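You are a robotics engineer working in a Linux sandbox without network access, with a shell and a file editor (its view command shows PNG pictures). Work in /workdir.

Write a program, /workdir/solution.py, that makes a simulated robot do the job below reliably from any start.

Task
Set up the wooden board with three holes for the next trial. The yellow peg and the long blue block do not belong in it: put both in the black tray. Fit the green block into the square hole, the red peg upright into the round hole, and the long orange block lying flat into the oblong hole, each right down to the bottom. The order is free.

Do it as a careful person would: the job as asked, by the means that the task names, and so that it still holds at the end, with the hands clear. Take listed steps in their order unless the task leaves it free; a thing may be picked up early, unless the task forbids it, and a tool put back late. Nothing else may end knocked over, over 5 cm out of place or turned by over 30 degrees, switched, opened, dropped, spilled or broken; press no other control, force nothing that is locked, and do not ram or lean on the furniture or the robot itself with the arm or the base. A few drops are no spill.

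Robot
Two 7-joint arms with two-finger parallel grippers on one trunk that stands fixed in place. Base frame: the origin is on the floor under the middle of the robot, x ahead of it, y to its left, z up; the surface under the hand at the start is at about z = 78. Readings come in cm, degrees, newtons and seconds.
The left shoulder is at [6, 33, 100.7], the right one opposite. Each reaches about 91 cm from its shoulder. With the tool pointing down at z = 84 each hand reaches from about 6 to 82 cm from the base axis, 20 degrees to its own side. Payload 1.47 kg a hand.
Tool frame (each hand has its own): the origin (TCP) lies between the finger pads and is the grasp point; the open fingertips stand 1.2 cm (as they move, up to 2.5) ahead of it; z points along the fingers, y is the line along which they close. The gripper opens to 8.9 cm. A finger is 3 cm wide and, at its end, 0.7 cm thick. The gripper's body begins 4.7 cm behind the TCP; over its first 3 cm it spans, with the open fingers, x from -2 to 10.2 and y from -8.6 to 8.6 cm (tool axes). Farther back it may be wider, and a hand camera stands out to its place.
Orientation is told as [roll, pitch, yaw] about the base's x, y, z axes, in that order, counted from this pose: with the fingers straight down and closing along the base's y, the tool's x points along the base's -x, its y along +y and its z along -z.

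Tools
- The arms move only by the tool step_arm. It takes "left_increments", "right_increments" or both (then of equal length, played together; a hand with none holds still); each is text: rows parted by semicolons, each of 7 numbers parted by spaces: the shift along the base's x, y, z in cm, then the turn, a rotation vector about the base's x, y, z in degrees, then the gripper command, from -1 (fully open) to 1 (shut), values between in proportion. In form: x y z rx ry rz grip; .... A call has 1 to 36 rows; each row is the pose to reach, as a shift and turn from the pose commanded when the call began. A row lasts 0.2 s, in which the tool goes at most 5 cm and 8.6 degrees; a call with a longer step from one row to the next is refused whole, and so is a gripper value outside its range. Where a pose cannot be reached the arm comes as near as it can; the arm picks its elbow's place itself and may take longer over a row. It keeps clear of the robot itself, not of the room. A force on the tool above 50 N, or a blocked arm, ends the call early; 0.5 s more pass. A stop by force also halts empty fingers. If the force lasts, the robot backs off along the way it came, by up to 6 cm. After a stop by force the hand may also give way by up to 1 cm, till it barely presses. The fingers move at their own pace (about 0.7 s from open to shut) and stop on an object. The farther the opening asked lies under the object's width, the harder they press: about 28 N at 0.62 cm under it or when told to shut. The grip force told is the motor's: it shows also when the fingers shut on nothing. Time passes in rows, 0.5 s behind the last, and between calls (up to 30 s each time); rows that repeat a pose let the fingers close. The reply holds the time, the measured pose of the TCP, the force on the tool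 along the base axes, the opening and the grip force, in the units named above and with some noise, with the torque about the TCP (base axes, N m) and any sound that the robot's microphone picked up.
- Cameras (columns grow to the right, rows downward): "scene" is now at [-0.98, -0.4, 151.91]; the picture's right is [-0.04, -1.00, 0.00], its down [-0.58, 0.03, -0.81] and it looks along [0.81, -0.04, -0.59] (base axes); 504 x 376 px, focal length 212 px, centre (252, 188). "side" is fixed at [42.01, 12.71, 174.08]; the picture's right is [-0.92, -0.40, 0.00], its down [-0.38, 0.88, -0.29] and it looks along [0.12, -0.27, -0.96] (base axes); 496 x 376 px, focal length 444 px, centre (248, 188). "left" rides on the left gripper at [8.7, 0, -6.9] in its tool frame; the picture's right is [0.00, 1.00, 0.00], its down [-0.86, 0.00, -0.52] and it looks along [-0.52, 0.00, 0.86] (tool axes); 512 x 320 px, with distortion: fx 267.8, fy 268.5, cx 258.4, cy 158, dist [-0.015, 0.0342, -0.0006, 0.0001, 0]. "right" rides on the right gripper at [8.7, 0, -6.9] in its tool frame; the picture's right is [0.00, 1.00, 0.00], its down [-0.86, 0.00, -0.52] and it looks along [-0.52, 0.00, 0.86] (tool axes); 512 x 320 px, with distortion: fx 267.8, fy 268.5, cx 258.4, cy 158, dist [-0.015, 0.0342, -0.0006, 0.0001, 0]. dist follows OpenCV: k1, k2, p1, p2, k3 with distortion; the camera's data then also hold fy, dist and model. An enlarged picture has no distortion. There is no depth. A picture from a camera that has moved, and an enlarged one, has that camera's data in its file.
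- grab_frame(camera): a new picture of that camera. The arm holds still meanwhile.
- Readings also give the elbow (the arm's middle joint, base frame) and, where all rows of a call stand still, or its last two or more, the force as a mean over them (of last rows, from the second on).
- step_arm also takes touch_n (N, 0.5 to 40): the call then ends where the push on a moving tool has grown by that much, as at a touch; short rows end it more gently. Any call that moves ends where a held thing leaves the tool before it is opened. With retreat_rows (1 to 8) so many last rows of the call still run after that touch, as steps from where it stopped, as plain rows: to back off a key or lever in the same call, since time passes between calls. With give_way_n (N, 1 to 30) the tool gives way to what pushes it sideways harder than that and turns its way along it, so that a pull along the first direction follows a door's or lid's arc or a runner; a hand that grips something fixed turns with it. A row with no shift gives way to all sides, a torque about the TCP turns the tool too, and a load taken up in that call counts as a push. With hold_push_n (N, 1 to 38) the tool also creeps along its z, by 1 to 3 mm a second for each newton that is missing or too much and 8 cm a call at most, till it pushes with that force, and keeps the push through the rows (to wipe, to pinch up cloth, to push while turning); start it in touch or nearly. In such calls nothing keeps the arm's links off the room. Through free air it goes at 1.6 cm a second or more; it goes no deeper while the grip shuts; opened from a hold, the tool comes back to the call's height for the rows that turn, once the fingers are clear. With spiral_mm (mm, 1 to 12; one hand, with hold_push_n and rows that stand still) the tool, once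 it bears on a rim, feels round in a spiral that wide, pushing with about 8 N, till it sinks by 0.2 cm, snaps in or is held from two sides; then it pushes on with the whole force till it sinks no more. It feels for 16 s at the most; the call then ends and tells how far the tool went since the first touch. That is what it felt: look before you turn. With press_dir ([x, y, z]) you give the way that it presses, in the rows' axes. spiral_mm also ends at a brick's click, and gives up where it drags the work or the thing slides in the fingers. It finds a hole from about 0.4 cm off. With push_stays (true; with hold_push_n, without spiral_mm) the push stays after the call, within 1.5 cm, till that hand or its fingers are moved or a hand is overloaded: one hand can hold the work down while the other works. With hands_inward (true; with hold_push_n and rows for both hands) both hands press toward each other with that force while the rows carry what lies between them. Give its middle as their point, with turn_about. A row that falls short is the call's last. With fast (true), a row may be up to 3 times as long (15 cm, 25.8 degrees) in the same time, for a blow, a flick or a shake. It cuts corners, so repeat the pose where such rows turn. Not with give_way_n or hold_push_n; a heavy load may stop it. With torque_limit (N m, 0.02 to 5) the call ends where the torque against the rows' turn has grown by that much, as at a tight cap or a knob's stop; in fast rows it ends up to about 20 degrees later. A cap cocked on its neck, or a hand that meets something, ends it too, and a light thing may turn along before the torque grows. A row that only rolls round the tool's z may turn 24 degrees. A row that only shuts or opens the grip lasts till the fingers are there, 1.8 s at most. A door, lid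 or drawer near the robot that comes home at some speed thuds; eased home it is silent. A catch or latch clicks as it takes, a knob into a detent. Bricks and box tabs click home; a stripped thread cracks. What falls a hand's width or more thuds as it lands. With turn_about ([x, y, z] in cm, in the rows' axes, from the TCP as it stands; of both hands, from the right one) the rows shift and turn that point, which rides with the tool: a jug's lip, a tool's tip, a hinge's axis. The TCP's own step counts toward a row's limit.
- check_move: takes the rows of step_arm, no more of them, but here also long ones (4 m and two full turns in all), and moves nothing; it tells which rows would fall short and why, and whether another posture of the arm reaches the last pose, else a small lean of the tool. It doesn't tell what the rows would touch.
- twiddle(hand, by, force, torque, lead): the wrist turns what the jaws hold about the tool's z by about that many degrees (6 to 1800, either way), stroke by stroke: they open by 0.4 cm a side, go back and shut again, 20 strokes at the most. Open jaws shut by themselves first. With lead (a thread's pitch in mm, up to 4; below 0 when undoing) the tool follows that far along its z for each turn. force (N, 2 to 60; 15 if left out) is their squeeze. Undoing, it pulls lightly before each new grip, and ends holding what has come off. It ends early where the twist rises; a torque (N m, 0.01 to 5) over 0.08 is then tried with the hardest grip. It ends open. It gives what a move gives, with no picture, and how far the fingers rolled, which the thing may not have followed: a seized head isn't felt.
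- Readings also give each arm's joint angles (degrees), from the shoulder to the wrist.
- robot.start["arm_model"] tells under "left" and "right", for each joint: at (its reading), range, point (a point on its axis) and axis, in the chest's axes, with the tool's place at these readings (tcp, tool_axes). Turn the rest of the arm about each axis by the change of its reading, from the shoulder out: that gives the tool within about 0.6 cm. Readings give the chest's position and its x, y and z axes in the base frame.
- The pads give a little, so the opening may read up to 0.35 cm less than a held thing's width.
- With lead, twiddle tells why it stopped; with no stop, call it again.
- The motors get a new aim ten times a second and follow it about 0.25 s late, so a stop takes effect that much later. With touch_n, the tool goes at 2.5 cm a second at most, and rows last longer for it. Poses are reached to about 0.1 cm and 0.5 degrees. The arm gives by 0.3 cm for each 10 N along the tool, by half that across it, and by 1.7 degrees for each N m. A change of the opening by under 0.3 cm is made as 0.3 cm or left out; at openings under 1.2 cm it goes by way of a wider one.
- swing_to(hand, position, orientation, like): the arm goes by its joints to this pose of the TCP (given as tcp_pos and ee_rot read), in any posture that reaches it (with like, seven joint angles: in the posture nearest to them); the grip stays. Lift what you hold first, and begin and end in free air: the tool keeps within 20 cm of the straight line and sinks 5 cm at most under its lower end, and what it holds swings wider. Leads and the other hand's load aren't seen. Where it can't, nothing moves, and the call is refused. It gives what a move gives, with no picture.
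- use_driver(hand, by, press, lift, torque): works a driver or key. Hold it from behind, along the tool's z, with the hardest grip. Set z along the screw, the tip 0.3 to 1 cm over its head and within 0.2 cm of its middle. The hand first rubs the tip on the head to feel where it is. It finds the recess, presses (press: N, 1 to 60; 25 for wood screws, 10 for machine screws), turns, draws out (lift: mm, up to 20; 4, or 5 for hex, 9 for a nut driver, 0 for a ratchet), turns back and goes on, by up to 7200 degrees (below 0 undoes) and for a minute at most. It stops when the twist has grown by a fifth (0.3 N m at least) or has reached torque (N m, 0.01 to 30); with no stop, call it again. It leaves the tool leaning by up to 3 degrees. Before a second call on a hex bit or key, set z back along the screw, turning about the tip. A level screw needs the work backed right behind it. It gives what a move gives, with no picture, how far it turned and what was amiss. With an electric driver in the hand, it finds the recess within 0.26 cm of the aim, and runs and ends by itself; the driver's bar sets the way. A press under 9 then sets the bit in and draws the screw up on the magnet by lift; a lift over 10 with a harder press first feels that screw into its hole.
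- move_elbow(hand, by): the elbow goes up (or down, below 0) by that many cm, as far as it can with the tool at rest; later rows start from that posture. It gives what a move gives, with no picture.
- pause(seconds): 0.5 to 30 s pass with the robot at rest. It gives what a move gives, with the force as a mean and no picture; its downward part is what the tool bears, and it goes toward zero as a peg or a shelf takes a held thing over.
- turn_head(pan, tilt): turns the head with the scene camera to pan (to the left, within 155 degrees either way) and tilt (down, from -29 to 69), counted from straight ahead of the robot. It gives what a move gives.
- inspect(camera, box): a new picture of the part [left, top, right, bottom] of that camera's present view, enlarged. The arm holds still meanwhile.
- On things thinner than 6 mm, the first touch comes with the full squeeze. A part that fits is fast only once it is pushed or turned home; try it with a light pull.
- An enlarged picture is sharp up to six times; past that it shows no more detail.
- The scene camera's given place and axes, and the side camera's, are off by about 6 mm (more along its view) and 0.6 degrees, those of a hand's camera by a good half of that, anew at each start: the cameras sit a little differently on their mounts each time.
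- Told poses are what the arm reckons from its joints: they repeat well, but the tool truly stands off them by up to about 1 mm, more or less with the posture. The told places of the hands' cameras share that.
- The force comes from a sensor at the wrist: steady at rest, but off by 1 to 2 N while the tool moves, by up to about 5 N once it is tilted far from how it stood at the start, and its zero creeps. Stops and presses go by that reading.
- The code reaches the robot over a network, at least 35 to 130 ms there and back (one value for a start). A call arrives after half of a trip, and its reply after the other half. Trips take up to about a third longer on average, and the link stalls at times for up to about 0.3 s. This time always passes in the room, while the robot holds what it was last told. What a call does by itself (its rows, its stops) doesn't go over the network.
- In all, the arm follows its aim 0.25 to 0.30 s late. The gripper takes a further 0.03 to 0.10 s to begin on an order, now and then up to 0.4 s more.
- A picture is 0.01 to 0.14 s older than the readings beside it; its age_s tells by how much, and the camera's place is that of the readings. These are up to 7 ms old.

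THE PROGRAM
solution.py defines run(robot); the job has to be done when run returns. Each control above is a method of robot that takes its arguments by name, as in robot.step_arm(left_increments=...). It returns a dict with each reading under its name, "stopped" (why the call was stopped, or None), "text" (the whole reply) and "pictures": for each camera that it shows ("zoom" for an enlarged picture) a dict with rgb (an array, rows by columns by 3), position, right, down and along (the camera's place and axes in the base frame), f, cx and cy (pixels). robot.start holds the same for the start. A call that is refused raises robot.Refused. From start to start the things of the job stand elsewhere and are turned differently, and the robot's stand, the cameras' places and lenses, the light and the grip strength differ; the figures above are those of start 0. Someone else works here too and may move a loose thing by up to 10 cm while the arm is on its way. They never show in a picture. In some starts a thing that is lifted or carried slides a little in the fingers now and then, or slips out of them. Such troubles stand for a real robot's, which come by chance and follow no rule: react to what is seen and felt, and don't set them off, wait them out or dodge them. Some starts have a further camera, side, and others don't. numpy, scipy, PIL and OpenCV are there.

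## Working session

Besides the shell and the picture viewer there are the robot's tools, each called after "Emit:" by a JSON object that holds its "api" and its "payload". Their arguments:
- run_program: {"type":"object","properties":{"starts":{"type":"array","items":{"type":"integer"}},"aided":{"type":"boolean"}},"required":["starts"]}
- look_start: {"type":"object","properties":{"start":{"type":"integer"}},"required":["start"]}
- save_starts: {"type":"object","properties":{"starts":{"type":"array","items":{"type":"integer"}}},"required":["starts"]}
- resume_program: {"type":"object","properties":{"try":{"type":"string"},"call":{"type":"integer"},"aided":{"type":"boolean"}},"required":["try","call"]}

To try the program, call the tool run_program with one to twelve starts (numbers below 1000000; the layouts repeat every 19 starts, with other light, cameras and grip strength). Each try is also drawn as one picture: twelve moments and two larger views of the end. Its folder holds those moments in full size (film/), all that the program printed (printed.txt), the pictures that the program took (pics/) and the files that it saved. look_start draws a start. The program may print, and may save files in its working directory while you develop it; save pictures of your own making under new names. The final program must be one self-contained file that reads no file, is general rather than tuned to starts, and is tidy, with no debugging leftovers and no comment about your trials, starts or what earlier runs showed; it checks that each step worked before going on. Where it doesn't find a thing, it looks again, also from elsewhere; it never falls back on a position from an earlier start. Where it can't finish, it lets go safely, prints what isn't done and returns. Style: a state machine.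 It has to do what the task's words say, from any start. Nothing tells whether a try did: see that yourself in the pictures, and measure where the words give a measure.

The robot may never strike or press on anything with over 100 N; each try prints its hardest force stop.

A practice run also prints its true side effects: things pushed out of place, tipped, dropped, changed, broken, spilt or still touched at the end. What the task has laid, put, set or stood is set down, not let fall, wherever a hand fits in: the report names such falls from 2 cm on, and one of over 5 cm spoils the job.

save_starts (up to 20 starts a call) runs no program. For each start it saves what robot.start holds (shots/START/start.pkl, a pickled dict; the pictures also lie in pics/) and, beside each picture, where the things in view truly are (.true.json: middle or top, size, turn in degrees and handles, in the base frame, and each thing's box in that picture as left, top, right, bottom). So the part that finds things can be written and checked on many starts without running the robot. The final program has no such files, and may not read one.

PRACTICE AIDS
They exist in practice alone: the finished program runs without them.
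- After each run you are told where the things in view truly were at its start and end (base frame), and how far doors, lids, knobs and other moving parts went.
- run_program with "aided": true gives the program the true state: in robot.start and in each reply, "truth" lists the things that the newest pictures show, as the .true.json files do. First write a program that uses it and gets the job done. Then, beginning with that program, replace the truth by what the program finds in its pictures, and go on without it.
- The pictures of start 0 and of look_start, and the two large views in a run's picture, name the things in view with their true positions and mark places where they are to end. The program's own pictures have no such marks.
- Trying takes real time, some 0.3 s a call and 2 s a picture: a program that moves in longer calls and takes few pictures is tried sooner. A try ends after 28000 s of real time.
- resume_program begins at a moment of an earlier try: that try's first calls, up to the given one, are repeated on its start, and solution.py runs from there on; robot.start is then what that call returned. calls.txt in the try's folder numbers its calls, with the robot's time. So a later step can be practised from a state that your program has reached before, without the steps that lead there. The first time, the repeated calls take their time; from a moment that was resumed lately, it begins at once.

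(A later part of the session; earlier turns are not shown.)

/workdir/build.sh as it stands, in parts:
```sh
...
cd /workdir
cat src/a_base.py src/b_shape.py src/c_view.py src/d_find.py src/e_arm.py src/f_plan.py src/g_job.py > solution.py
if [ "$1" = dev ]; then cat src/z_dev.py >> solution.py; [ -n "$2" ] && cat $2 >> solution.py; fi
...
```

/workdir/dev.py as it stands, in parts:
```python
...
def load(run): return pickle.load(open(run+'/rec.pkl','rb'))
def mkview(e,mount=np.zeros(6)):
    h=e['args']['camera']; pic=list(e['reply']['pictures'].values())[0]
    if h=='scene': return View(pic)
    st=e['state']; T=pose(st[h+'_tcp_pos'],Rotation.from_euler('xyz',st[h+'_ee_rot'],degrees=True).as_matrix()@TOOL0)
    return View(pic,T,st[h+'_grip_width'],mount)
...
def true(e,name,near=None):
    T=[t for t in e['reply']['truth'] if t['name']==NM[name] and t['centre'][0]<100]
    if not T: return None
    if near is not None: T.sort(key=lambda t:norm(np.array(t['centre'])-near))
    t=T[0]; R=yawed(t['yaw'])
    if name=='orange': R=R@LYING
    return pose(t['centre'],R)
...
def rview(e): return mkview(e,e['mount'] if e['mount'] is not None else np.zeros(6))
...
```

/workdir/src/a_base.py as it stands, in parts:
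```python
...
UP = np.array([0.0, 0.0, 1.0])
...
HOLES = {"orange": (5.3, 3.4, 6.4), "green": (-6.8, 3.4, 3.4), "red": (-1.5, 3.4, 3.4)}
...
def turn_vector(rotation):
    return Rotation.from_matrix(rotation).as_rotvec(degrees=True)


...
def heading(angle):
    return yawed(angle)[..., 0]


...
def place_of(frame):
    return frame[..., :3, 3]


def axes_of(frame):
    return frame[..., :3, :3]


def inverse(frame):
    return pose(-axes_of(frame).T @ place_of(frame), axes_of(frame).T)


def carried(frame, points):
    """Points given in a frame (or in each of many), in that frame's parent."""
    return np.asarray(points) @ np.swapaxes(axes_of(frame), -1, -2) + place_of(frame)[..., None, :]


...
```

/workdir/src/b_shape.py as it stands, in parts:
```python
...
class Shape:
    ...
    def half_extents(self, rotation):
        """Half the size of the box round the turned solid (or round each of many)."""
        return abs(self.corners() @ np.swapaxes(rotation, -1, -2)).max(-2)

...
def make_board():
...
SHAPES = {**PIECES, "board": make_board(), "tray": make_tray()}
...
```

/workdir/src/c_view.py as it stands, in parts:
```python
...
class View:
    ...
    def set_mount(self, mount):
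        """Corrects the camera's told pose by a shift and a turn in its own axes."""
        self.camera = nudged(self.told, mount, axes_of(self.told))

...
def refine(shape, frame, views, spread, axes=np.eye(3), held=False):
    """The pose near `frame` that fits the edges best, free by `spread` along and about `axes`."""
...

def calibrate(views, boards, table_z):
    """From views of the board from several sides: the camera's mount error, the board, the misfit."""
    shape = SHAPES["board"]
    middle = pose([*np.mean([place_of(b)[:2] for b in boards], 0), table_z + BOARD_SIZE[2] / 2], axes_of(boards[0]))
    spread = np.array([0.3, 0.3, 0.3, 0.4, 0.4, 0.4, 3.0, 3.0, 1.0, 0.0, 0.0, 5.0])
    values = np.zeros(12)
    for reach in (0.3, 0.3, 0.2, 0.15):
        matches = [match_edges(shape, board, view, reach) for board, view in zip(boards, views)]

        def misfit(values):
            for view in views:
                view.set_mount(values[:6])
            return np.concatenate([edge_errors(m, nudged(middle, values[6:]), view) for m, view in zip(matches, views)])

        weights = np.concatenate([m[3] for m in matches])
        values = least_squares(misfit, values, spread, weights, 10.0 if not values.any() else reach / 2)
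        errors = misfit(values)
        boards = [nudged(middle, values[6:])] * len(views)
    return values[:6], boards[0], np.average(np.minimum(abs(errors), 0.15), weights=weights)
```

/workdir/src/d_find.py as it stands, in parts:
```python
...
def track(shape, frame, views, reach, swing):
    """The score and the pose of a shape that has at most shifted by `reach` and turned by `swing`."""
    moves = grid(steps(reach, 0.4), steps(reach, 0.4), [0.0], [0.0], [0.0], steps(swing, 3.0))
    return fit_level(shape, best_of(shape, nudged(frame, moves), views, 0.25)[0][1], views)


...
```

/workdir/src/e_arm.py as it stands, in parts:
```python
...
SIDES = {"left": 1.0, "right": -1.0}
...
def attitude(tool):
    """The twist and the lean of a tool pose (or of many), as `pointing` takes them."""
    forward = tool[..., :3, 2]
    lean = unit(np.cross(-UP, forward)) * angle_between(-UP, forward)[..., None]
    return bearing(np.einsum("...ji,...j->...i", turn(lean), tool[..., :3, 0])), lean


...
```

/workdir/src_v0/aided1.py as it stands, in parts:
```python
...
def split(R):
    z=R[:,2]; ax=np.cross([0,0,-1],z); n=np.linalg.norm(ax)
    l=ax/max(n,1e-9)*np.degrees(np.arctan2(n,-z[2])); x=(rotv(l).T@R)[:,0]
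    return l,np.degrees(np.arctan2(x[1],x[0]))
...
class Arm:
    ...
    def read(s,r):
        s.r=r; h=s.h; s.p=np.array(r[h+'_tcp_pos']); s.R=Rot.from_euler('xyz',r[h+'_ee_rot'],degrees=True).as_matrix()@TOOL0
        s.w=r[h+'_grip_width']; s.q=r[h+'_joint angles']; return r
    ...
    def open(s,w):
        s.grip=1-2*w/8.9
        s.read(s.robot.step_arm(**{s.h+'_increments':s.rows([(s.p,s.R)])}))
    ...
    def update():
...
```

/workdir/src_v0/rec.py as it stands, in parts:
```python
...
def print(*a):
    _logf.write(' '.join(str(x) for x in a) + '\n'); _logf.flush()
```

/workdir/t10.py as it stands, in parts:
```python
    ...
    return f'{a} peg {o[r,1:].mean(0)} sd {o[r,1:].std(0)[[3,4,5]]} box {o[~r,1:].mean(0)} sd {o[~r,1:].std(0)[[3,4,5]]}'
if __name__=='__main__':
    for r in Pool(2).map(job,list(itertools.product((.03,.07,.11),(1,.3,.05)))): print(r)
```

Emit:
{"api": "run_program", "payload": {"starts": [1,2,3,4,8,12,13,14], "aided": true}}

```text
start 1: the program ran to its end; ended at 295 s after 184 calls; force stops 0; side effects: none; picture: runs/006_start1/film.png
truly, at the start (base frame, cm): round peg middle [50.0, 13.3, 81.8], turned 180.0 degrees; tray top [67.5, 17.6, 78.4], turned 20.0 degrees; long blue block middle [50.0, 1.2, 81.8], turned 180.0 degrees; green block middle [65.4, -37.4, 79.5], turned 42.0 degrees; square hole top [50.0, 13.3, 78.8], turned 180.0 degrees; round peg middle [69.9, 30.1, 81.0], turned -108.0 degrees; round hole top [50.0, 8.0, 78.8], turned 180.0 degrees; long orange block middle [56.5, -12.6, 79.5], turned 35.0 degrees; oblong hole top [50.0, 1.2, 78.8], turned 180.0 degrees; fitting board middle [50.0, 6.5, 79.3], turned 180.0 degrees; block scale tare button middle [49.9, 46.5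, 79.9], slid to -0.0 (shut 0.0, open 0.2); sorting tray middle [67.5, 17.6, 79.6], turned 20.0 degrees; long red block middle [60.2, -23.9, 79.5], turned 180.0 degrees; long red block middle [60.2, -33.9, 79.5], turned -179.0 degrees
truly, at the end (base frame, cm): round peg middle [64.0, 17.3, 81.4], turned -175.0 degrees; tray top [67.5, 17.6, 78.4], turned 20.0 degrees; long blue block middle [71.3, 17.9, 81.4], turned -175.0 degrees; green block middle [50.0, 13.1, 80.3], turned 91.0 degrees; square hole top [50.0, 13.3, 78.8], turned 180.0 degrees; round peg middle [50.1, 8.0, 81.8], turned -113.0 degrees; round hole top [50.0, 8.0, 78.8], turned 180.0 degrees; long orange block middle [50.0, 1.2, 80.3], turned -1.0 degrees; oblong hole top [50.0, 1.2, 78.8], turned 180.0 degrees; scale power button middle [49.9, 57.5, 80.1], slid to -0.0 (shut 0.0, open 0.2); block scale tare button middle [49.9, 46.5, 79.9], slid to -0.0 (shut 0.0, open 0.2); block scale middle [58.5, 52.0, 78.9], turned -90.0 degrees; long red block middle [60.2, -33.9, 79.5], turned -179.0 degrees
truly, parts that move: block scale tare button slides from 0 (shut) to 2 (open) mm: -0 at the start, -0 to -0 on the way, -0 at the end; scale power button slides from 0 (shut) to 2 (open) mm: -0 at the start, -0 to -0 on the way, -0 at the end; timer reset button slides from 0 (shut) to 3 (open) mm: -0 at the start, -0 to -0 on the way, -0 at the end; timer stop button slides from 0 (shut) to 3 (open) mm: -0 at the start, -0 to -0 on the way, -0 at the end; timer start button slides from 0 (shut) to 3 (open) mm: -0 at the start, -0 to -0 on the way, -0 at the end; block box lid turns from 0 (shut) to 104 (open) degrees: -0 at the start, -0 to -0 on the way, -0 at the end
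All five pieces are in place.

start 2: the program ran to its end; ended at 313 s after 191 calls; force stops 0; side effects: none; picture: runs/006_start2/film.png
truly, at the start (base frame, cm): round peg middle [42.8, 11.8, 81.8], turned 180.0 degrees; tray top [65.1, 4.8, 78.4], turned -25.0 degrees; long blue block middle [42.8, -0.3, 81.8], turned 180.0 degrees; green block middle [59.2, -35.8, 79.5], turned 89.0 degrees; square hole top [42.8, 11.8, 78.8], turned 180.0 degrees; round peg middle [56.6, 27.7, 81.0], turned 15.0 degrees; round hole top [42.8, 6.5, 78.8], turned 180.0 degrees; long orange block middle [45.4, -13.2, 79.5], turned -64.0 degrees; oblong hole top [42.8, -0.3, 78.8], turned 180.0 degrees; fitting board middle [42.8, 5.0, 79.3], turned 180.0 degrees; sorting tray middle [65.1, 4.8, 79.6], turned -25.0 degrees; block scale tare button middle [49.9, 41.5, 79.9], slid to -0.0 (shut 0.0, open 0.2); long red block middle [53.0, -25.4, 79.5], turned 180.0 degrees; long red block middle [53.0, -35.4, 79.5], turned -179.0 degrees; purple block middle [63.0, -24.9, 79.5], turned 178.0 degrees; block scale middle [58.5, 47.0, 78.9], turned -90.0 degrees
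truly, at the end (base frame, cm): round peg middle [61.5, 5.3, 81.4], turned 140.0 degrees; tray top [65.1, 4.8, 78.4], turned -25.0 degrees; long blue block middle [68.0, 2.4, 81.4], turned 170.0 degrees; green block middle [42.6, 11.8, 80.3], turned 90.0 degrees; square hole top [42.8, 11.8, 78.8], turned 180.0 degrees; round peg middle [42.8, 6.5, 81.8], turned 14.0 degrees; round hole top [42.8, 6.5, 78.8], turned 180.0 degrees; long orange block middle [42.8, -0.3, 80.3], turned -1.0 degrees; oblong hole top [42.8, -0.3, 78.8], turned 180.0 degrees; scale power button middle [49.9, 52.5, 80.1], slid to -0.0 (shut 0.0, open 0.2); block scale tare button middle [49.9, 41.5, 79.9], slid to -0.0 (shut 0.0, open 0.2); block scale middle [58.5, 47.0, 78.9], turned -90.0 degrees; long red block middle [53.0, -35.4, 79.5], turned -179.0 degrees; orange block middle [62.8, -44.6, 79.5], turned -179.0 degrees
truly, parts that move: block scale tare button slides from 0 (shut) to 2 (open) mm: -0 at the start, -0 to -0 on the way, -0 at the end; scale power button slides from 0 (shut) to 2 (open) mm: -0 at the start, -0 to -0 on the way, -0 at the end; timer reset button slides from 0 (shut) to 3 (open) mm: -0 at the start, -0 to -0 on the way, -0 at the end; block box lid turns from 0 (shut) to 104 (open) degrees: -0 at the start, -0 to -0 on the way, -0 at the end
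All five pieces are in place.

start 3: the program ran to its end; ended at 296 s after 184 calls; force stops 0; side effects: none; picture: runs/006_start3/film.png
truly, at the start (base frame, cm): round peg middle [54.6, 16.8, 81.8], turned 180.0 degrees; tray top [70.8, 18.2, 78.4], turned 105.0 degrees; long blue block middle [54.6, 4.7, 81.8], turned 180.0 degrees; green block middle [68.5, -37.8, 79.5], turned 74.0 degrees; square hole top [54.6, 16.8, 78.8], turned 180.0 degrees; round peg middle [67.1, 32.2, 81.0], turned 2.0 degrees; round hole top [54.6, 11.5, 78.8], turned 180.0 degrees; long orange block middle [58.7, -7.3, 79.5], turned -18.0 degrees; oblong hole top [54.6, 4.7, 78.8], turned 180.0 degrees; fitting board middle [54.6, 10.0, 79.3], turned 180.0 degrees; sorting tray middle [70.8, 18.2, 79.6], turned 105.0 degrees; long red block middle [64.8, -20.4, 79.5], turned 180.0 degrees; block scale tare button middle [64.9, 46.5, 79.9], slid to -0.0 (shut 0.0, open 0.2); long red block middle [64.8, -30.4, 79.5], turned -179.0 degrees
truly, at the end (base frame, cm): round peg middle [69.0, 21.3, 81.4], turned -180.0 degrees; tray top [70.8, 18.2, 78.4], turned 105.0 degrees; long blue block middle [70.9, 14.5, 81.4], turned -180.0 degrees; green block middle [54.7, 16.8, 80.3], turned 90.0 degrees; square hole top [54.6, 16.8, 78.8], turned 180.0 degrees; round peg middle [54.6, 11.5, 81.8], turned 2.0 degrees; round hole top [54.6, 11.5, 78.8], turned 180.0 degrees; long orange block middle [54.6, 4.7, 80.3], turned 0.0 degrees; oblong hole top [54.6, 4.7, 78.8], turned 180.0 degrees; scale power button middle [64.9, 57.5, 80.1], slid to -0.0 (shut 0.0, open 0.2); block scale tare button middle [64.9, 46.5, 79.9], slid to -0.0 (shut 0.0,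 open 0.2)
truly, parts that move: block scale tare button slides from 0 (shut) to 2 (open) mm: -0 at the start, -0 to -0 on the way, -0 at the end; scale power button slides from 0 (shut) to 2 (open) mm: -0 at the start, -0 to -0 on the way, -0 at the end; block box lid turns from 0 (shut) to 104 (open) degrees: -0 at the start, -0 to -0 on the way, -0 at the end
All five pieces are in place.

start 4: the program ran to its end; ended at 304 s after 184 calls; force stops 0; side effects: none; picture: runs/006_start4/film.png
truly, at the start (base frame, cm): round peg middle [50.0, 2.7, 81.8], turned 180.0 degrees; tray top [67.5, 11.7, 78.4], turned 91.0 degrees; long blue block middle [50.0, -9.4, 81.8], turned 180.0 degrees; green block middle [65.2, -40.8, 79.5], turned -57.0 degrees; square hole top [50.0, 2.7, 78.8], turned 180.0 degrees; round peg middle [64.6, 23.7, 81.0], turned 96.0 degrees; round hole top [50.0, -2.6, 78.8], turned 180.0 degrees; long orange block middle [57.3, -22.5, 79.5], turned -107.0 degrees; oblong hole top [50.0, -9.4, 78.8], turned 180.0 degrees; fitting board middle [50.0, -4.1, 79.3], turned 180.0 degrees; block scale tare button middle [49.9, 41.5, 79.9], slid to -0.0 (shut 0.0, open 0.2); sorting tray middle [67.5, 11.7, 79.6], turned 91.0 degrees; long red block middle [60.2, -34.5, 79.5], turned 180.0 degrees; long red block middle [60.2, -44.5, 79.5], turned -179.0 degrees; block scale middle [58.5, 47.0, 78.9], turned -90.0 degrees; purple block middle [70.2, -34.0, 79.5], turned 178.0 degrees
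truly, at the end (base frame, cm): round peg middle [66.6, 8.0, 81.4], turned 179.0 degrees; tray top [67.5, 11.7, 78.4], turned 91.0 degrees; long blue block middle [66.6, 15.1, 81.4], turned -179.0 degrees; green block middle [49.9, 2.7, 80.3], turned -91.0 degrees; square hole top [50.0, 2.7, 78.8], turned 180.0 degrees; round peg middle [50.1, -2.7, 81.8], turned 97.0 degrees; round hole top [50.0, -2.6, 78.8], turned 180.0 degrees; long orange block middle [50.0, -9.4, 80.3], turned 0.0 degrees; oblong hole top [50.0, -9.4, 78.8], turned 180.0 degrees; scale power button middle [49.9, 52.5, 80.1], slid to -0.0 (shut 0.0, open 0.2); block scale tare button middle [49.9, 41.5, 79.9], slid to -0.0 (shut 0.0, open 0.2); block scale middle [58.5, 47.0, 78.9], turned -90.0 degrees; long red block middle [60.2, -44.5, 79.5], turned -179.0 degrees; orange block middle [70.0, -53.7, 79.5], turned -179.0 degrees; long red block middle [60.2, -34.5, 79.5], turned 180.0 degrees
truly, parts that move: block scale tare button slides from 0 (shut) to 2 (open) mm: -0 at the start, -0 to -0 on the way, -0 at the end; scale power button slides from 0 (shut) to 2 (open) mm: -0 at the start, -0 to -0 on the way, -0 at the end; timer reset button slides from 0 (shut) to 3 (open) mm: -0 at the start, -0 to -0 on the way, -0 at the end; timer stop button slides from 0 (shut) to 3 (open) mm: -0 at the start, -0 to -0 on the way, -0 at the end; timer start button slides from 0 (shut) to 3 (open) mm: -0 at the start, -0 to -0 on the way, -0 at the end; block box lid turns from 0 (shut) to 104 (open) degrees: -0 at the start, -0 to -0 on the way, -0 at the end
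All five pieces are in place.

start 8: the program ran to its end; ended at 301 s after 184 calls; force stops 0; side effects: none; picture: runs/006_start8/film.png
truly, at the start (base frame, cm): round peg middle [40.0, 16.8, 81.8], turned 180.0 degrees; tray top [62.4, 3.9, 78.4], turned 95.0 degrees; long blue block middle [40.0, 4.7, 81.8], turned 180.0 degrees; green block middle [63.8, -25.8, 79.5], turned -123.0 degrees; square hole top [40.0, 16.8, 78.8], turned 180.0 degrees; round peg middle [67.9, 32.5, 81.0], turned 57.0 degrees; round hole top [40.0, 11.5, 78.8], turned 180.0 degrees; long orange block middle [43.3, -7.5, 79.5], turned 103.0 degrees; oblong hole top [40.0, 4.7, 78.8], turned 180.0 degrees; long red block middle [50.2, -20.4, 79.5], turned 180.0 degrees; fitting board middle [40.0, 10.0, 79.3], turned 180.0 degrees; long red block middle [50.2, -30.4, 79.5], turned -179.0 degrees; purple block middle [60.2, -19.9, 79.5], turned 178.0 degrees; sorting tray middle [62.4, 3.9, 79.6], turned 95.0 degrees; block scale tare button middle [54.9, 46.5, 79.9], slid to -0.0 (shut 0.0, open 0.2); purple block middle [70.0, -19.6, 79.5], turned 179.0 degrees
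truly, at the end (base frame, cm): round peg middle [61.1, 7.3, 81.4], turned -176.0 degrees; tray top [62.4, 3.9, 78.4], turned 95.0 degrees; long blue block middle [61.8, 0.2, 81.4], turned 170.0 degrees; green block middle [40.0, 16.8, 80.3], turned -89.0 degrees; square hole top [40.0, 16.8, 78.8], turned -180.0 degrees; round peg middle [40.1, 11.6, 81.8], turned 58.0 degrees; round hole top [40.0, 11.5, 78.8], turned -180.0 degrees; long orange block middle [40.0, 4.7, 80.3], turned -180.0 degrees; oblong hole top [40.0, 4.7, 78.8], turned -180.0 degrees; scale power button middle [54.9, 57.5, 80.1], slid to -0.0 (shut 0.0, open 0.2); block scale tare button middle [54.9, 46.5, 79.9], slid to -0.0 (shut 0.0, open 0.2); block scale middle [63.5, 52.0, 78.9], turned -90.0 degrees; orange block middle [60.0, -39.6, 79.5], turned -179.0 degrees; long red block middle [50.2, -30.4, 79.5], turned -179.0 degrees
truly, parts that move: block scale tare button slides from 0 (shut) to 2 (open) mm: -0 at the start, -0 to -0 on the way, -0 at the end; scale power button slides from 0 (shut) to 2 (open) mm: -0 at the start, -0 to -0 on the way, -0 at the end; block box lid turns from 0 (shut) to 104 (open) degrees: -0 at the start, -0 to -0 on the way, -0 at the end; timer start button slides from 0 (shut) to 3 (open) mm: -0 at the start, -0 to -0 on the way, -0 at the end; timer stop button slides from 0 (shut) to 3 (open) mm: -0 at the start, -0 to -0 on the way, -0 at the end; timer reset button slides from 0 (shut) to 3 (open) mm: -0 at the start, -0 to -0 on the way, -0 at the end
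All five pieces are in place.

start 12: the program ran to its end; ended at 283 s after 174 calls; force stops 0; side effects: none; picture: runs/006_start12/film.png
truly, at the start (base frame, cm): round peg middle [50.0, -1.9, 81.8], turned 180.0 degrees; tray top [67.6, -16.7, 78.4], turned 110.0 degrees; long blue block middle [50.0, -14.0, 81.8], turned 180.0 degrees; green block middle [65.2, -42.3, 79.5], turned -119.0 degrees; square hole top [50.0, -1.9, 78.8], turned 180.0 degrees; round peg middle [71.8, 3.6, 81.0], turned 32.0 degrees; round hole top [50.0, -7.2, 78.8], turned 180.0 degrees; long orange block middle [52.2, -26.3, 79.5], turned 14.0 degrees; oblong hole top [50.0, -14.0, 78.8], turned 180.0 degrees; fitting board middle [50.0, -8.7, 79.3], turned 180.0 degrees; block scale tare button middle [49.9, 31.5, 79.9], slid to -0.0 (shut 0.0, open 0.2); long red block middle [60.2, -39.1, 79.5], turned 180.0 degrees; block scale middle [58.5, 37.0, 78.9], turned -90.0 degrees; scale power button middle [49.9, 42.5, 80.1], slid to -0.0 (shut 0.0, open 0.2); long red block middle [60.2, -49.1, 79.5], turned -179.0 degrees
truly, at the end (base frame, cm): round peg middle [65.4, -13.7, 81.4], turned -175.0 degrees; tray top [67.6, -16.7, 78.4], turned 110.0 degrees; long blue block middle [68.0, -20.4, 81.4], turned -175.0 degrees; green block middle [50.1, -2.0, 80.3], turned -89.0 degrees; square hole top [50.0, -1.9, 78.8], turned 180.0 degrees; round peg middle [50.1, -7.2, 81.8], turned 37.0 degrees; round hole top [50.0, -7.2, 78.8], turned 180.0 degrees; long orange block middle [50.0, -14.0, 80.3], turned -1.0 degrees; oblong hole top [50.0, -14.0, 78.8], turned 180.0 degrees; scale power button middle [49.9, 42.5, 80.1], slid to -0.0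 (shut 0.0, open 0.2); long red block middle [60.2, -49.1, 79.5], turned -179.0 degrees; long red block middle [60.2, -39.1, 79.5], turned 180.0 degrees; block scale tare button middle [49.9, 31.5, 79.9], slid to -0.0 (shut 0.0, open 0.2); block scale middle [58.5, 37.0, 78.9], turned -90.0 degrees; orange block middle [70.0, -58.3, 79.5], turned -179.0 degrees
truly, parts that move: block scale tare button slides from 0 (shut) to 2 (open) mm: -0 at the start, -0 to -0 on the way, -0 at the end; scale power button slides from 0 (shut) to 2 (open) mm: -0 at the start, -0 to -0 on the way, -0 at the end; timer reset button slides from 0 (shut) to 3 (open) mm: -0 at the start, -0 to -0 on the way, -0 at the end; timer stop button slides from 0 (shut) to 3 (open) mm: -0 at the start, -0 to -0 on the way, -0 at the end; timer start button slides from 0 (shut) to 3 (open) mm: -0 at the start, -0 to -0 on the way, -0 at the end; block box lid turns from 0 (shut) to 104 (open) degrees: -0 at the start, -0 to -0 on the way, -0 at the end
All five pieces are in place.

start 13: the program ran to its end; ended at 303 s after 184 calls; force stops 0; side effects: none; picture: runs/006_start13/film.png
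truly, at the start (base frame, cm): round peg middle [50.0, -3.7, 81.8], turned 180.0 degrees; tray top [68.7, -4.4, 78.4], turned 121.0 degrees; long blue block middle [50.0, -15.8, 81.8], turned 180.0 degrees; green block middle [73.7, -49.8, 79.5], turned -14.0 degrees; square hole top [50.0, -3.7, 78.8], turned 180.0 degrees; round peg middle [67.6, 19.0, 81.0], turned 172.0 degrees; round hole top [50.0, -9.0, 78.8], turned 180.0 degrees; long orange block middle [63.2, -23.0, 79.5], turned -145.0 degrees; oblong hole top [50.0, -15.8, 78.8], turned 180.0 degrees; fitting board middle [50.0, -10.5, 79.3], turned 180.0 degrees; block scale tare button middle [49.9, 36.5, 79.9], slid to -0.0 (shut 0.0, open 0.2); sorting tray middle [68.7, -4.4, 79.6], turned 121.0 degrees; long red block middle [60.2, -40.9, 79.5], turned 180.0 degrees; block scale middle [58.5, 42.0, 78.9], turned -90.0 degrees
truly, at the end (base frame, cm): round peg middle [66.0, -1.9, 81.4], turned -178.0 degrees; tray top [68.7, -4.4, 78.4], turned 121.0 degrees; long blue block middle [69.9, -8.0, 81.4], turned -179.0 degrees; green block middle [50.0, -3.8, 80.3], turned 2.0 degrees; square hole top [50.0, -3.7, 78.8], turned 180.0 degrees; round peg middle [50.0, -9.1, 81.8], turned 172.0 degrees; round hole top [50.0, -9.0, 78.8], turned 180.0 degrees; long orange block middle [49.9, -15.7, 80.3], turned -179.0 degrees; oblong hole top [50.0, -15.8, 78.8], turned 180.0 degrees; long red block middle [60.2, -50.9, 79.5], turned -179.0 degrees; block scale tare button middle [49.9, 36.5, 79.9], slid to -0.0 (shut 0.0, open 0.2); block scale middle [58.5, 42.0, 78.9], turned -90.0 degrees; long red block middle [60.2, -40.9, 79.5], turned 180.0 degrees; orange block middle [70.0, -60.1,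 79.5], turned -179.0 degrees
truly, parts that move: block scale tare button slides from 0 (shut) to 2 (open) mm: -0 at the start, -0 to -0 on the way, -0 at the end; scale power button slides from 0 (shut) to 2 (open) mm: -0 at the start, -0 to -0 on the way, -0 at the end; timer reset button slides from 0 (shut) to 3 (open) mm: -0 at the start, -0 to -0 on the way, -0 at the end; timer stop button slides from 0 (shut) to 3 (open) mm: -0 at the start, -0 to -0 on the way, -0 at the end; block box lid turns from 0 (shut) to 104 (open) degrees: -0 at the start, -0 to -0 on the way, -0 at the end; timer start button slides from 0 (shut) to 3 (open) mm: -0 at the start, -0 to -0 on the way, -0 at the end
All five pieces are in place.

start 14: the program ran to its end; ended at 324 s after 189 calls; force stops 0; side effects: none; picture: runs/006_start14/film.png
truly, at the start (base frame, cm): round peg middle [37.0, 16.8, 81.8], turned 180.0 degrees; tray top [68.8, 4.3, 78.4], turned -37.0 degrees; long blue block middle [37.0, 4.7, 81.8], turned 180.0 degrees; green block middle [65.4, -27.1, 79.5], turned 98.0 degrees; square hole top [37.0, 16.8, 78.8], turned 180.0 degrees; round peg middle [64.6, 36.3, 81.0], turned 10.0 degrees; round hole top [37.0, 11.5, 78.8], turned 180.0 degrees; long orange block middle [44.8, -0.2, 79.5], turned 26.0 degrees; oblong hole top [37.0, 4.7, 78.8], turned 180.0 degrees; long red block middle [47.2, -20.4, 79.5], turned 180.0 degrees; fitting board middle [37.0, 10.0, 79.3], turned 180.0 degrees; purple block middle [57.2, -19.9, 79.5], turned 178.0 degrees; long red block middle [47.2, -30.4, 79.5], turned -179.0 degrees; purple block middle [67.0, -19.6, 79.5], turned 179.0 degrees; sorting tray middle [68.8, 4.3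, 79.6], turned -37.0 degrees; block scale tare button middle [54.9, 46.5, 79.9], slid to -0.0 (shut 0.0, open 0.2)
truly, at the end (base frame, cm): round peg middle [65.3, 5.8, 81.4], turned -174.0 degrees; tray top [68.8, 4.3, 78.4], turned -37.0 degrees; long blue block middle [71.1, 1.2, 81.4], turned 172.0 degrees; green block middle [37.1, 16.6, 80.3], turned 90.0 degrees; square hole top [37.0, 16.8, 78.8], turned 180.0 degrees; round peg middle [37.1, 11.5, 81.8], turned 11.0 degrees; round hole top [37.0, 11.5, 78.8], turned 180.0 degrees; long orange block middle [37.0, 4.6, 80.3], turned 0.0 degrees; oblong hole top [37.0, 4.7, 78.8], turned 180.0 degrees; scale power button middle [54.9, 57.5, 80.1], slid to -0.0 (shut 0.0, open 0.2); block scale tare button middle [54.9, 46.5, 79.9], slid to -0.0 (shut 0.0, open 0.2); block scale middle [63.5, 52.0, 78.9], turned -90.0 degrees; orange block middle [57.0, -39.6, 79.5], turned -179.0 degrees; long red block middle [47.2, -30.4, 79.5], turned -179.0 degrees
truly, parts that move: block scale tare button slides from 0 (shut) to 2 (open) mm: -0 at the start, -0 to -0 on the way, -0 at the end; scale power button slides from 0 (shut) to 2 (open) mm: -0 at the start, -0 to -0 on the way, -0 at the end; block box lid turns from 0 (shut) to 104 (open) degrees: -0 at the start, -0 to -0 on the way, -0 at the end
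All five pieces are in place.
```

```bash
cd /workdir && python lg.py '006*'
```

```text
006_start1 |Yl y.81 p0/2.8 a.45 s0.04 |Bl b.85 p0/2.8 s-0.00 |Or o.83 p0/2.2 s0.65 |Gr g.88 p0/2.2 s0.57 |Rl r.73 p0/2.8 s0.05 END 295
006_start12 |Yr y.75 p0/2.8 h.56 a.51 s0.10 |Br b.77 p0/2.8 a.51 s0.08 |Or o.86 p0/2.2 s0.48 |Gr g.85 p0/2.2 s0.17 |Rr r.64 p16/2.7 s1.59 s-0.05 END 283
006_start13 |Yr y.77 p0/2.8 a.47 s0.06 |Br b.73 p0/2.8 s-0.01 |Or o.70 p0/2.2 s0.55 |Gr g.83 p8/2.2 s0.79 |Rl r.70 p0/2.8 s0.05 END 303
006_start14 |Yl y.73 p0/2.8 s0.09 |Bl b.88 p16/2.7 s-0.14 |Ol o.85 p0/2.2 s1.51 s0.33 |Gr g.85 p0/2.2 s0.73 |Rl r.67 p0/2.8 s0.08 END 324
006_start2 |Yl y.68 p0/2.8 a.00 **REFIND@#44 s0.01 |Bl b.86 p8/2.8 s0.07 |Or o.84 p0/2.2 s0.61 |Gr g.82 p0/2.2 s0.53 |Rl r.72 p0/2.8 s0.03 END 313
006_start3 |Yl y.68 p0/2.8 a.52 s0.08 |Bl b.80 p0/2.8 a.54 s-0.00 |Or o.87 p0/2.2 s0.60 |Gr g.83 p8/2.2 s0.74 |Rl r.71 p0/2.8 s0.04 END 296
006_start4 |Yl y.78 p0/2.8 s0.32 |Bl b.86 p0/2.8 a.49 s-0.04 |Or o.73 p0/2.2 s0.76 |Gr g.87 p0/2.2 s0.51 |Rl r.79 p0/2.8 s0.06 END 304
006_start8 |Yl y.71 p0/2.8 a.54 s0.06 |Bl b.84 p0/2.8 a.51 s0.02 |Or o.87 p0/2.2 s0.56 |Gr g.90 p0/2.2 s0.55 |Rl r.73 p0/2.8 s0.04 END 301
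```

```bash
cd /workdir && grep -A22 "grasp red" runs/006_start12/log.txt | cut -c1-170; grep -B3 -A20 "grasp orange" runs/006_start14/log.txt | cut -c1-170;  grep -h "calibrate \[" -A1 runs/006_start1[24]/log.txt; grep -A6 "align yellow" runs/006_start2/log.txt | cut -c1-170
```

```text
[229s #142 p36] grasp red right 
    plan_grasp 1.80 board pitch 16 twist 1 stretch 60.9 grip [-0.39  0.    2.74]
    track 0.67 shift [-0.03 -0.04  0.  ] [71.72  3.48 81.18] yaw -144.0 zz 1.00 | err [-0.08 -0.12  0.18] dyaw 4.0 tilt 0
[242s #150 p37] carry red right board
    hover board at [49.52 -7.48 88.5 ] goal [49.66 -7.47 84.71] pitch 16 twist -0 stretch 36.9 w 3.00
[246s #151 p37] align red right 
    find_held 0.70 slid [-0.16  0.03  0.04] [0.01 1.92 0.01] [49.76 -7.39 85.68] yaw -150.2 zz 1.00 | err [-0.24 -0.19 -0.02] dyaw -2.2 tilt 0
    agreement_both_ways 0.73 shift [-0.1  -0.04  0.  ] [49.89 -8.82 79.48] yaw 179.9 zz 1.00 | err [-0.11 -0.12  0.18] dyaw -0.1 tilt 0
[248s #153 p38] lower red right board
    stop#154 stopped in row 11 (right hand): the force on the t [49.84, -7.34, 86.39] [-0.3, 0.5, 0.1]
    shortfall 1.59 xy [0.1  0.02]
[250s #154 p38] carry red right board
    hover board at [49.76 -7.42 88.67] goal [49.74 -7.36 84.8 ] pitch 14 twist -0 stretch 37.8 w 2.96
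[252s #155 p38] align red right 
    find_held 0.70 slid [-0.02  0.   -0.01] [0.01 0.29 0.01] [49.88 -7.38 85.85] yaw -150.2 zz 1.00 | err [-0.22 -0.18  0.05] dyaw -6.2 tilt 2
    agreement_both_ways 0.92 shift [ 0.01 -0.    0.  ] [49.9  -8.82 79.48] yaw 179.9 zz 1.00 | err [-0.1  -0.12  0.18] dyaw -0.1 tilt 0
[253s #157 p39] lower red right board
    stop#158 stopped in row 18 (right hand): the force on the t [49.84, -7.37, 84.75] [-0.6, 0.4, 0.3]
    shortfall -0.05 xy [ 0.05 -0.03]
[257s #158 p39] release red right 
[261s #161 p39] check board right 
    find board 0.75 [50.01 -8.77 79.48] yaw 179.9 zz 1.00 | err [ 0.01 -0.07  0.18] dyaw -0.1 tilt 0
    find orange 0.87 [ 50.03 -14.07  80.48] yaw -0.9 zz 0.00 | err [ 0.03 -0.07  0.18] dyaw 0.1 tilt 0
[146s #82 p22] locate orange left 
    find orange 0.85 [44.85 -0.29 79.59] yaw 25.5 zz 0.00 | err [ 0.05 -0.09  0.09] dyaw -0.5 tilt 0
    done ['blue', 'yellow']
[156s #88 p24] grasp orange left 
    plan_grasp 2.54 board pitch 0 twist -24 stretch 43.9 grip [ 0.   -0.    2.19]
    track 0.91 shift [-0.01 -0.09  0.  ] [44.84 -0.38 79.59] yaw 70.7 zz 0.00 | err [ 0.04 -0.18  0.09] dyaw 44.7 tilt 0
[169s #96 p25] carry orange left board
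    hover board at [37.02  4.52 86.38] goal [37.07  4.52 82.58] pitch 0 twist -48 stretch 35.2 w 3.00
[172s #97 p25] align orange left 
    find_held 0.80 slid [-0.1   0.05  0.19] [ 0.03 -1.48  0.13] [36.97  4.62 84.  ] yaw -91.3 zz -0.03 | err [-0.03 -0.08 -0.1 ] dyaw -1.3 tilt 0
    agreement_both_ways 0.68 shift [-0.13 -0.03  0.  ] [36.96  9.79 79.39] yaw 179.7 zz 1.00 | err [-0.04 -0.21  0.09] dyaw -0.3 tilt 0
[173s #99 p26] lower orange left board
    stop#100 stopped in row 11 (left hand): the force on the to [37.02, 4.4, 84.28] [0.0, 0.1, 0.5]
    shortfall 1.51 xy [ 0.04 -0.05]
[176s #100 p26] carry orange left board
    hover board at [36.96  4.45 86.57] goal [36.98  4.45 82.77] pitch 1 twist -48 stretch 34.7 w 3.00
[177s #101 p26] align orange left 
    find_held 0.79 slid [-0.01 -0.02 -0.03] [ 0.02  0.13 -0.01] [36.93  4.5  84.22] yaw 45.3 zz 0.00 | err [ 0.03 -0.1  -0.08] dyaw -44.7 tilt 1
    agreement_both_ways 0.67 shift [0.03 0.05 0.  ] [37.    9.84 79.39] yaw 179.7 zz 1.00 | err [-0.   -0.16  0.09] dyaw -0.3 tilt 0
[179s #103 p27] lower orange left board
    stop#104 stopped in row 16 (left hand): the force on the to [37.01, 4.5, 83.07] [0.0, -0.2, 0.4]
    shortfall 0.33 xy [0.02 0.01]
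[183s #104 p27] release orange left 
[186s #107 p27] check board left 
    calibrate [ 0.06  0.09 -0.01  0.43 -0.06 -0.1 ] misfit 0.030 [0.72 0.88 0.97 0.79]
    board [49.97 -8.78 79.48] yaw 179.9 zz 1.00 | err [-0.03 -0.08  0.18] dyaw -0.1 tilt 0
--
    calibrate [-0.28  0.18  0.54  0.46 -0.54 -0.14] misfit 0.027 [0.83 0.77 0.91 0.81]
    board [37.09  9.82 79.39] yaw 179.7 zz 1.00 | err [ 0.09 -0.18  0.09] dyaw -0.3 tilt 0
--
    calibrate [-0.22  0.15  0.    0.09 -0.34 -0.11] misfit 0.027 [0.82 0.82 0.91 0.76]
    board [37.07  9.99 79.39] yaw 180.0 zz 1.00 | err [ 0.07 -0.01  0.09] dyaw -0.0 tilt 0
[83s #43 p13] align yellow left 
    find_held 0.81 slid [-0.03  0.12 -0.02] [-0.01  0.76 -0.  ] [61.31  5.2  85.69] yaw 155.2 zz 1.00 | err [-0.09 -0.    0.09] dyaw -29.8 tilt 0
    agreement_both_ways 0.00 shift [-0.03  0.02  0.  ] [65.05  4.77 79.63] yaw 155.3 zz 1.00 | err [-0.05 -0.03  0.03] dyaw 0.3 tilt 0
[83s #44 p14] refind yellow left 
    find tray 0.66 [65.08  4.76 79.63] yaw 155.1 zz 1.00 | err [-0.02 -0.04  0.03] dyaw 0.1 tilt 0
    hover tray at [61.46  5.37 88.43] goal [61.53  5.35 84.19] pitch -1 twist -43 stretch 55.3 w 2.96
[96s #50 p16] align yellow left 
    find_held 0.66 slid [ 0.14 -0.04 -0.02] [ 0.    0.07 -0.  ] [61.41  5.28 85.68] yaw 109.9 zz 1.00 | err [-0.09 -0.02  0.08] dyaw -30.1 tilt 1
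    agreement_both_ways 0.61 shift [ 0.09 -0.03  0.  ] [65.17  4.73 79.63] yaw 155.5 zz 1.00 | err [ 0.07 -0.07  0.03] dyaw 0.5 tilt 0
[97s #52 p17] lower yellow left tray
    stop#53 stopped in row 19 (left hand): the force on the to [61.54, 5.36, 84.19] [0.2, -0.1, -0.1]
    shortfall 0.01 xy [ 0.   -0.05]
[102s #53 p17] release yellow left 
```

```bash
cd /workdir && cat > t12.py <<'E'
from dev import *
import dev
from multiprocessing import Pool
src=open('src/c_view.py').read(); src=src[src.index('def calibrate'):]
runs=sorted(glob.glob('runs/00[56]*'))
VARS=[(.13,1.0,0),(.07,1.0,0),(.13,.01,0),(.09,.01,0),(.05,.01,0),(.13,.01,.05),(.13,1.0,.05)]
def job(run):
    L=load(run); res=collections.defaultdict(list); cal={}
    for h in SIDES:
        es=[e for e in L if e['tag'].startswith('calibrate') and e['args']['camera']==h][-4:]
        if es: cal[h]=(es,[mkview(e) for e in es])
    al=[(e,rview(e)) for e in L if e['tag'].startswith('align') and e['tag'].split()[1] in HOLES][:4]
    bs={h:[track(SHAPES['board'],es[0]['known']['board'],[v],1.6,3.0)[1] for v in vs] for h,(es,vs) in cal.items()}
    for var in VARS:
        ch,sz,grow=var
        old=dict(HOLES)
        for k,(y,a,b) in old.items(): HOLES[k]=(y,a+2*grow,b+2*grow)
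        B=make_board(); B.chamfer=ch; SHAPES['board']=B; HOLES.update(old)
        g=dict(vars(dev)); exec(src.replace('3.0, 3.0, 1.0,',f'3.0, 3.0, {sz},'),g); M={}
        for h,(es,vs) in cal.items():
            m,b,mis=g['calibrate'](vs,bs[h],78.0); M[h]=(m,b); res[var,'cal'].append([*(place_of(b)-place_of(true(es[0],'board'))),mis*10])
        for e,v in al:
            name=e['tag'].split()[1]; m,b=M[e['args']['camera']]; v.set_mount(m); sh=SHAPES[name]; T=true(e,name,place_of(v.tool)+v.tool[:3,2]*3)
            f=v.tool@e['grip']
            for _ in range(2): f=refine(sh,f,[v],(0.5, 0.1, 0.5, 0.3, 5.0, 0.7),axes_of(v.tool),True)
            gg=inverse(v.tool)@f; pit=turn_vector(axes_of(gg)@axes_of(e['grip']).T)[1]
            if abs(pit)>4: continue
            tw=heading(attitude(v.tool)[0]); A=np.stack([tw,np.cross(tw,UP),UP],1); err=(place_of(f)-place_of(T))@A
            foot=err[:2]+[np.radians(pit)*sh.half_extents(axes_of(f))[2],0]
            b2=refine(B,b,[v],(.15,.15,0,0,0,.7)); TB=true(e,'board'); hole=[[0,HOLES[name][0],0]]
            res[var,'rel'].append([*(foot-((carried(b2,hole)-carried(TB,hole))[0]@A)[:2]),pit])
    return res
if __name__=='__main__':
    R=Pool(2).map(job,runs)
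    for var in VARS:
        c=np.array(sum((r[var,'cal'] for r in R),[])); x=np.array(sum((r[var,'rel'] for r in R),[]))
        print(var,'cal mean',c.mean(0).round(3),'sd',c.std(0)[:3],'| rel',len(x),x.mean(0),'sd',x.std(0),'max',abs(x).max(0))
E
time python t12.py
```

```text
(0.13, 1.0, 0) cal mean [ 0.03 -0.02  0.08  0.27] sd [0.06 0.08 0.05] | rel 38 [-0.02 -0.03  0.4 ] sd [0.04 0.04 0.79] max [0.11 0.08 2.3 ]
(0.07, 1.0, 0) cal mean [ 0.04 -0.03  0.06  0.35] sd [0.08 0.1  0.19] | rel 37 [-0.01 -0.03  0.36] sd [0.05 0.05 0.82] max [0.15 0.14 2.23]
(0.13, 0.01, 0) cal mean [ 0.03 -0.02  0.    0.34] sd [0.06 0.08 0.  ] | rel 37 [ 0.01 -0.03  0.19] sd [0.15 0.08 1.12] max [0.71 0.27 3.78]
(0.09, 0.01, 0) cal mean [ 0.03 -0.02  0.    0.36] sd [0.06 0.09 0.  ] | rel 35 [-0.02 -0.03  0.19] sd [0.11 0.06 0.8 ] max [0.62 0.3  2.01]
(0.05, 0.01, 0) cal mean [ 0.01 -0.03  0.    0.37] sd [0.07 0.09 0.  ] | rel 38 [-0.01 -0.06  0.17] sd [0.2  0.14 1.17] max [0.62 0.75 3.92]
(0.13, 0.01, 0.05) cal mean [ 0.04 -0.04  0.    0.42] sd [0.07 0.09 0.  ] | rel 36 [ 0.02 -0.05  0.13] sd [0.21 0.1  1.11] max [0.82 0.47 3.28]
(0.13, 1.0, 0.05) cal mean [ 0.04 -0.04  0.07  0.42] sd [0.08 0.11 0.1 ] | rel 34 [ 0.03 -0.05  0.25] sd [0.1 0.1 0.8] max [0.38 0.44 1.89]
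real	0m24.784s
user	0m46.808s
sys	0m0.497s
```

```bash
cd /workdir && sed -i "s/^            m,b,mis=g\['calibrate'\]/            [v.set_mount(np.zeros(6)) for v in vs]; m,b,mis=g['calibrate']/; s/^    L=load(run); res=/    SHAPES['board']=make_board(); L=load(run); res=/; s/^VARS=.*/VARS=[(.13,1.0,0),(.07,1.0,0),(.19,1.0,0),(.13,.01,0),(.07,.01,0),(.13,1.0,.03),(.13,1.0,-.03)]/" t12.py && python t12.py
```

```text
(0.13, 1.0, 0) cal mean [ 0.03 -0.02  0.08  0.27] sd [0.06 0.08 0.05] | rel 38 [-0.02 -0.03  0.4 ] sd [0.04 0.04 0.79] max [0.11 0.08 2.31]
(0.07, 1.0, 0) cal mean [ 0.03 -0.02  0.05  0.31] sd [0.06 0.08 0.05] | rel 38 [ 0.   -0.03  0.36] sd [0.05 0.04 0.79] max [0.12 0.09 2.25]
(0.19, 1.0, 0) cal mean [ 0.04 -0.02  0.11  0.26] sd [0.06 0.08 0.06] | rel 38 [-0.04 -0.02  0.44] sd [0.04 0.04 0.79] max [0.13 0.08 2.39]
(0.13, 0.01, 0) cal mean [ 0.04 -0.02  0.    0.28] sd [0.06 0.08 0.  ] | rel 38 [-0.   -0.03  0.14] sd [0.08 0.04 0.92] max [0.4  0.08 3.09]
(0.07, 0.01, 0) cal mean [ 0.03 -0.02  0.    0.32] sd [0.06 0.08 0.  ] | rel 38 [ 0.01 -0.03  0.25] sd [0.05 0.04 0.76] max [0.13 0.09 2.03]
(0.13, 1.0, 0.03) cal mean [ 0.04 -0.02  0.08  0.32] sd [0.06 0.08 0.05] | rel 38 [-0.01 -0.03  0.35] sd [0.04 0.04 0.79] max [0.1  0.08 2.29]
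(0.13, 1.0, -0.03) cal mean [ 0.03 -0.02  0.09  0.3 ] sd [0.06 0.08 0.05] | rel 38 [-0.04 -0.03  0.4 ] sd [0.04 0.04 0.83] max [0.16 0.09 2.29]
```

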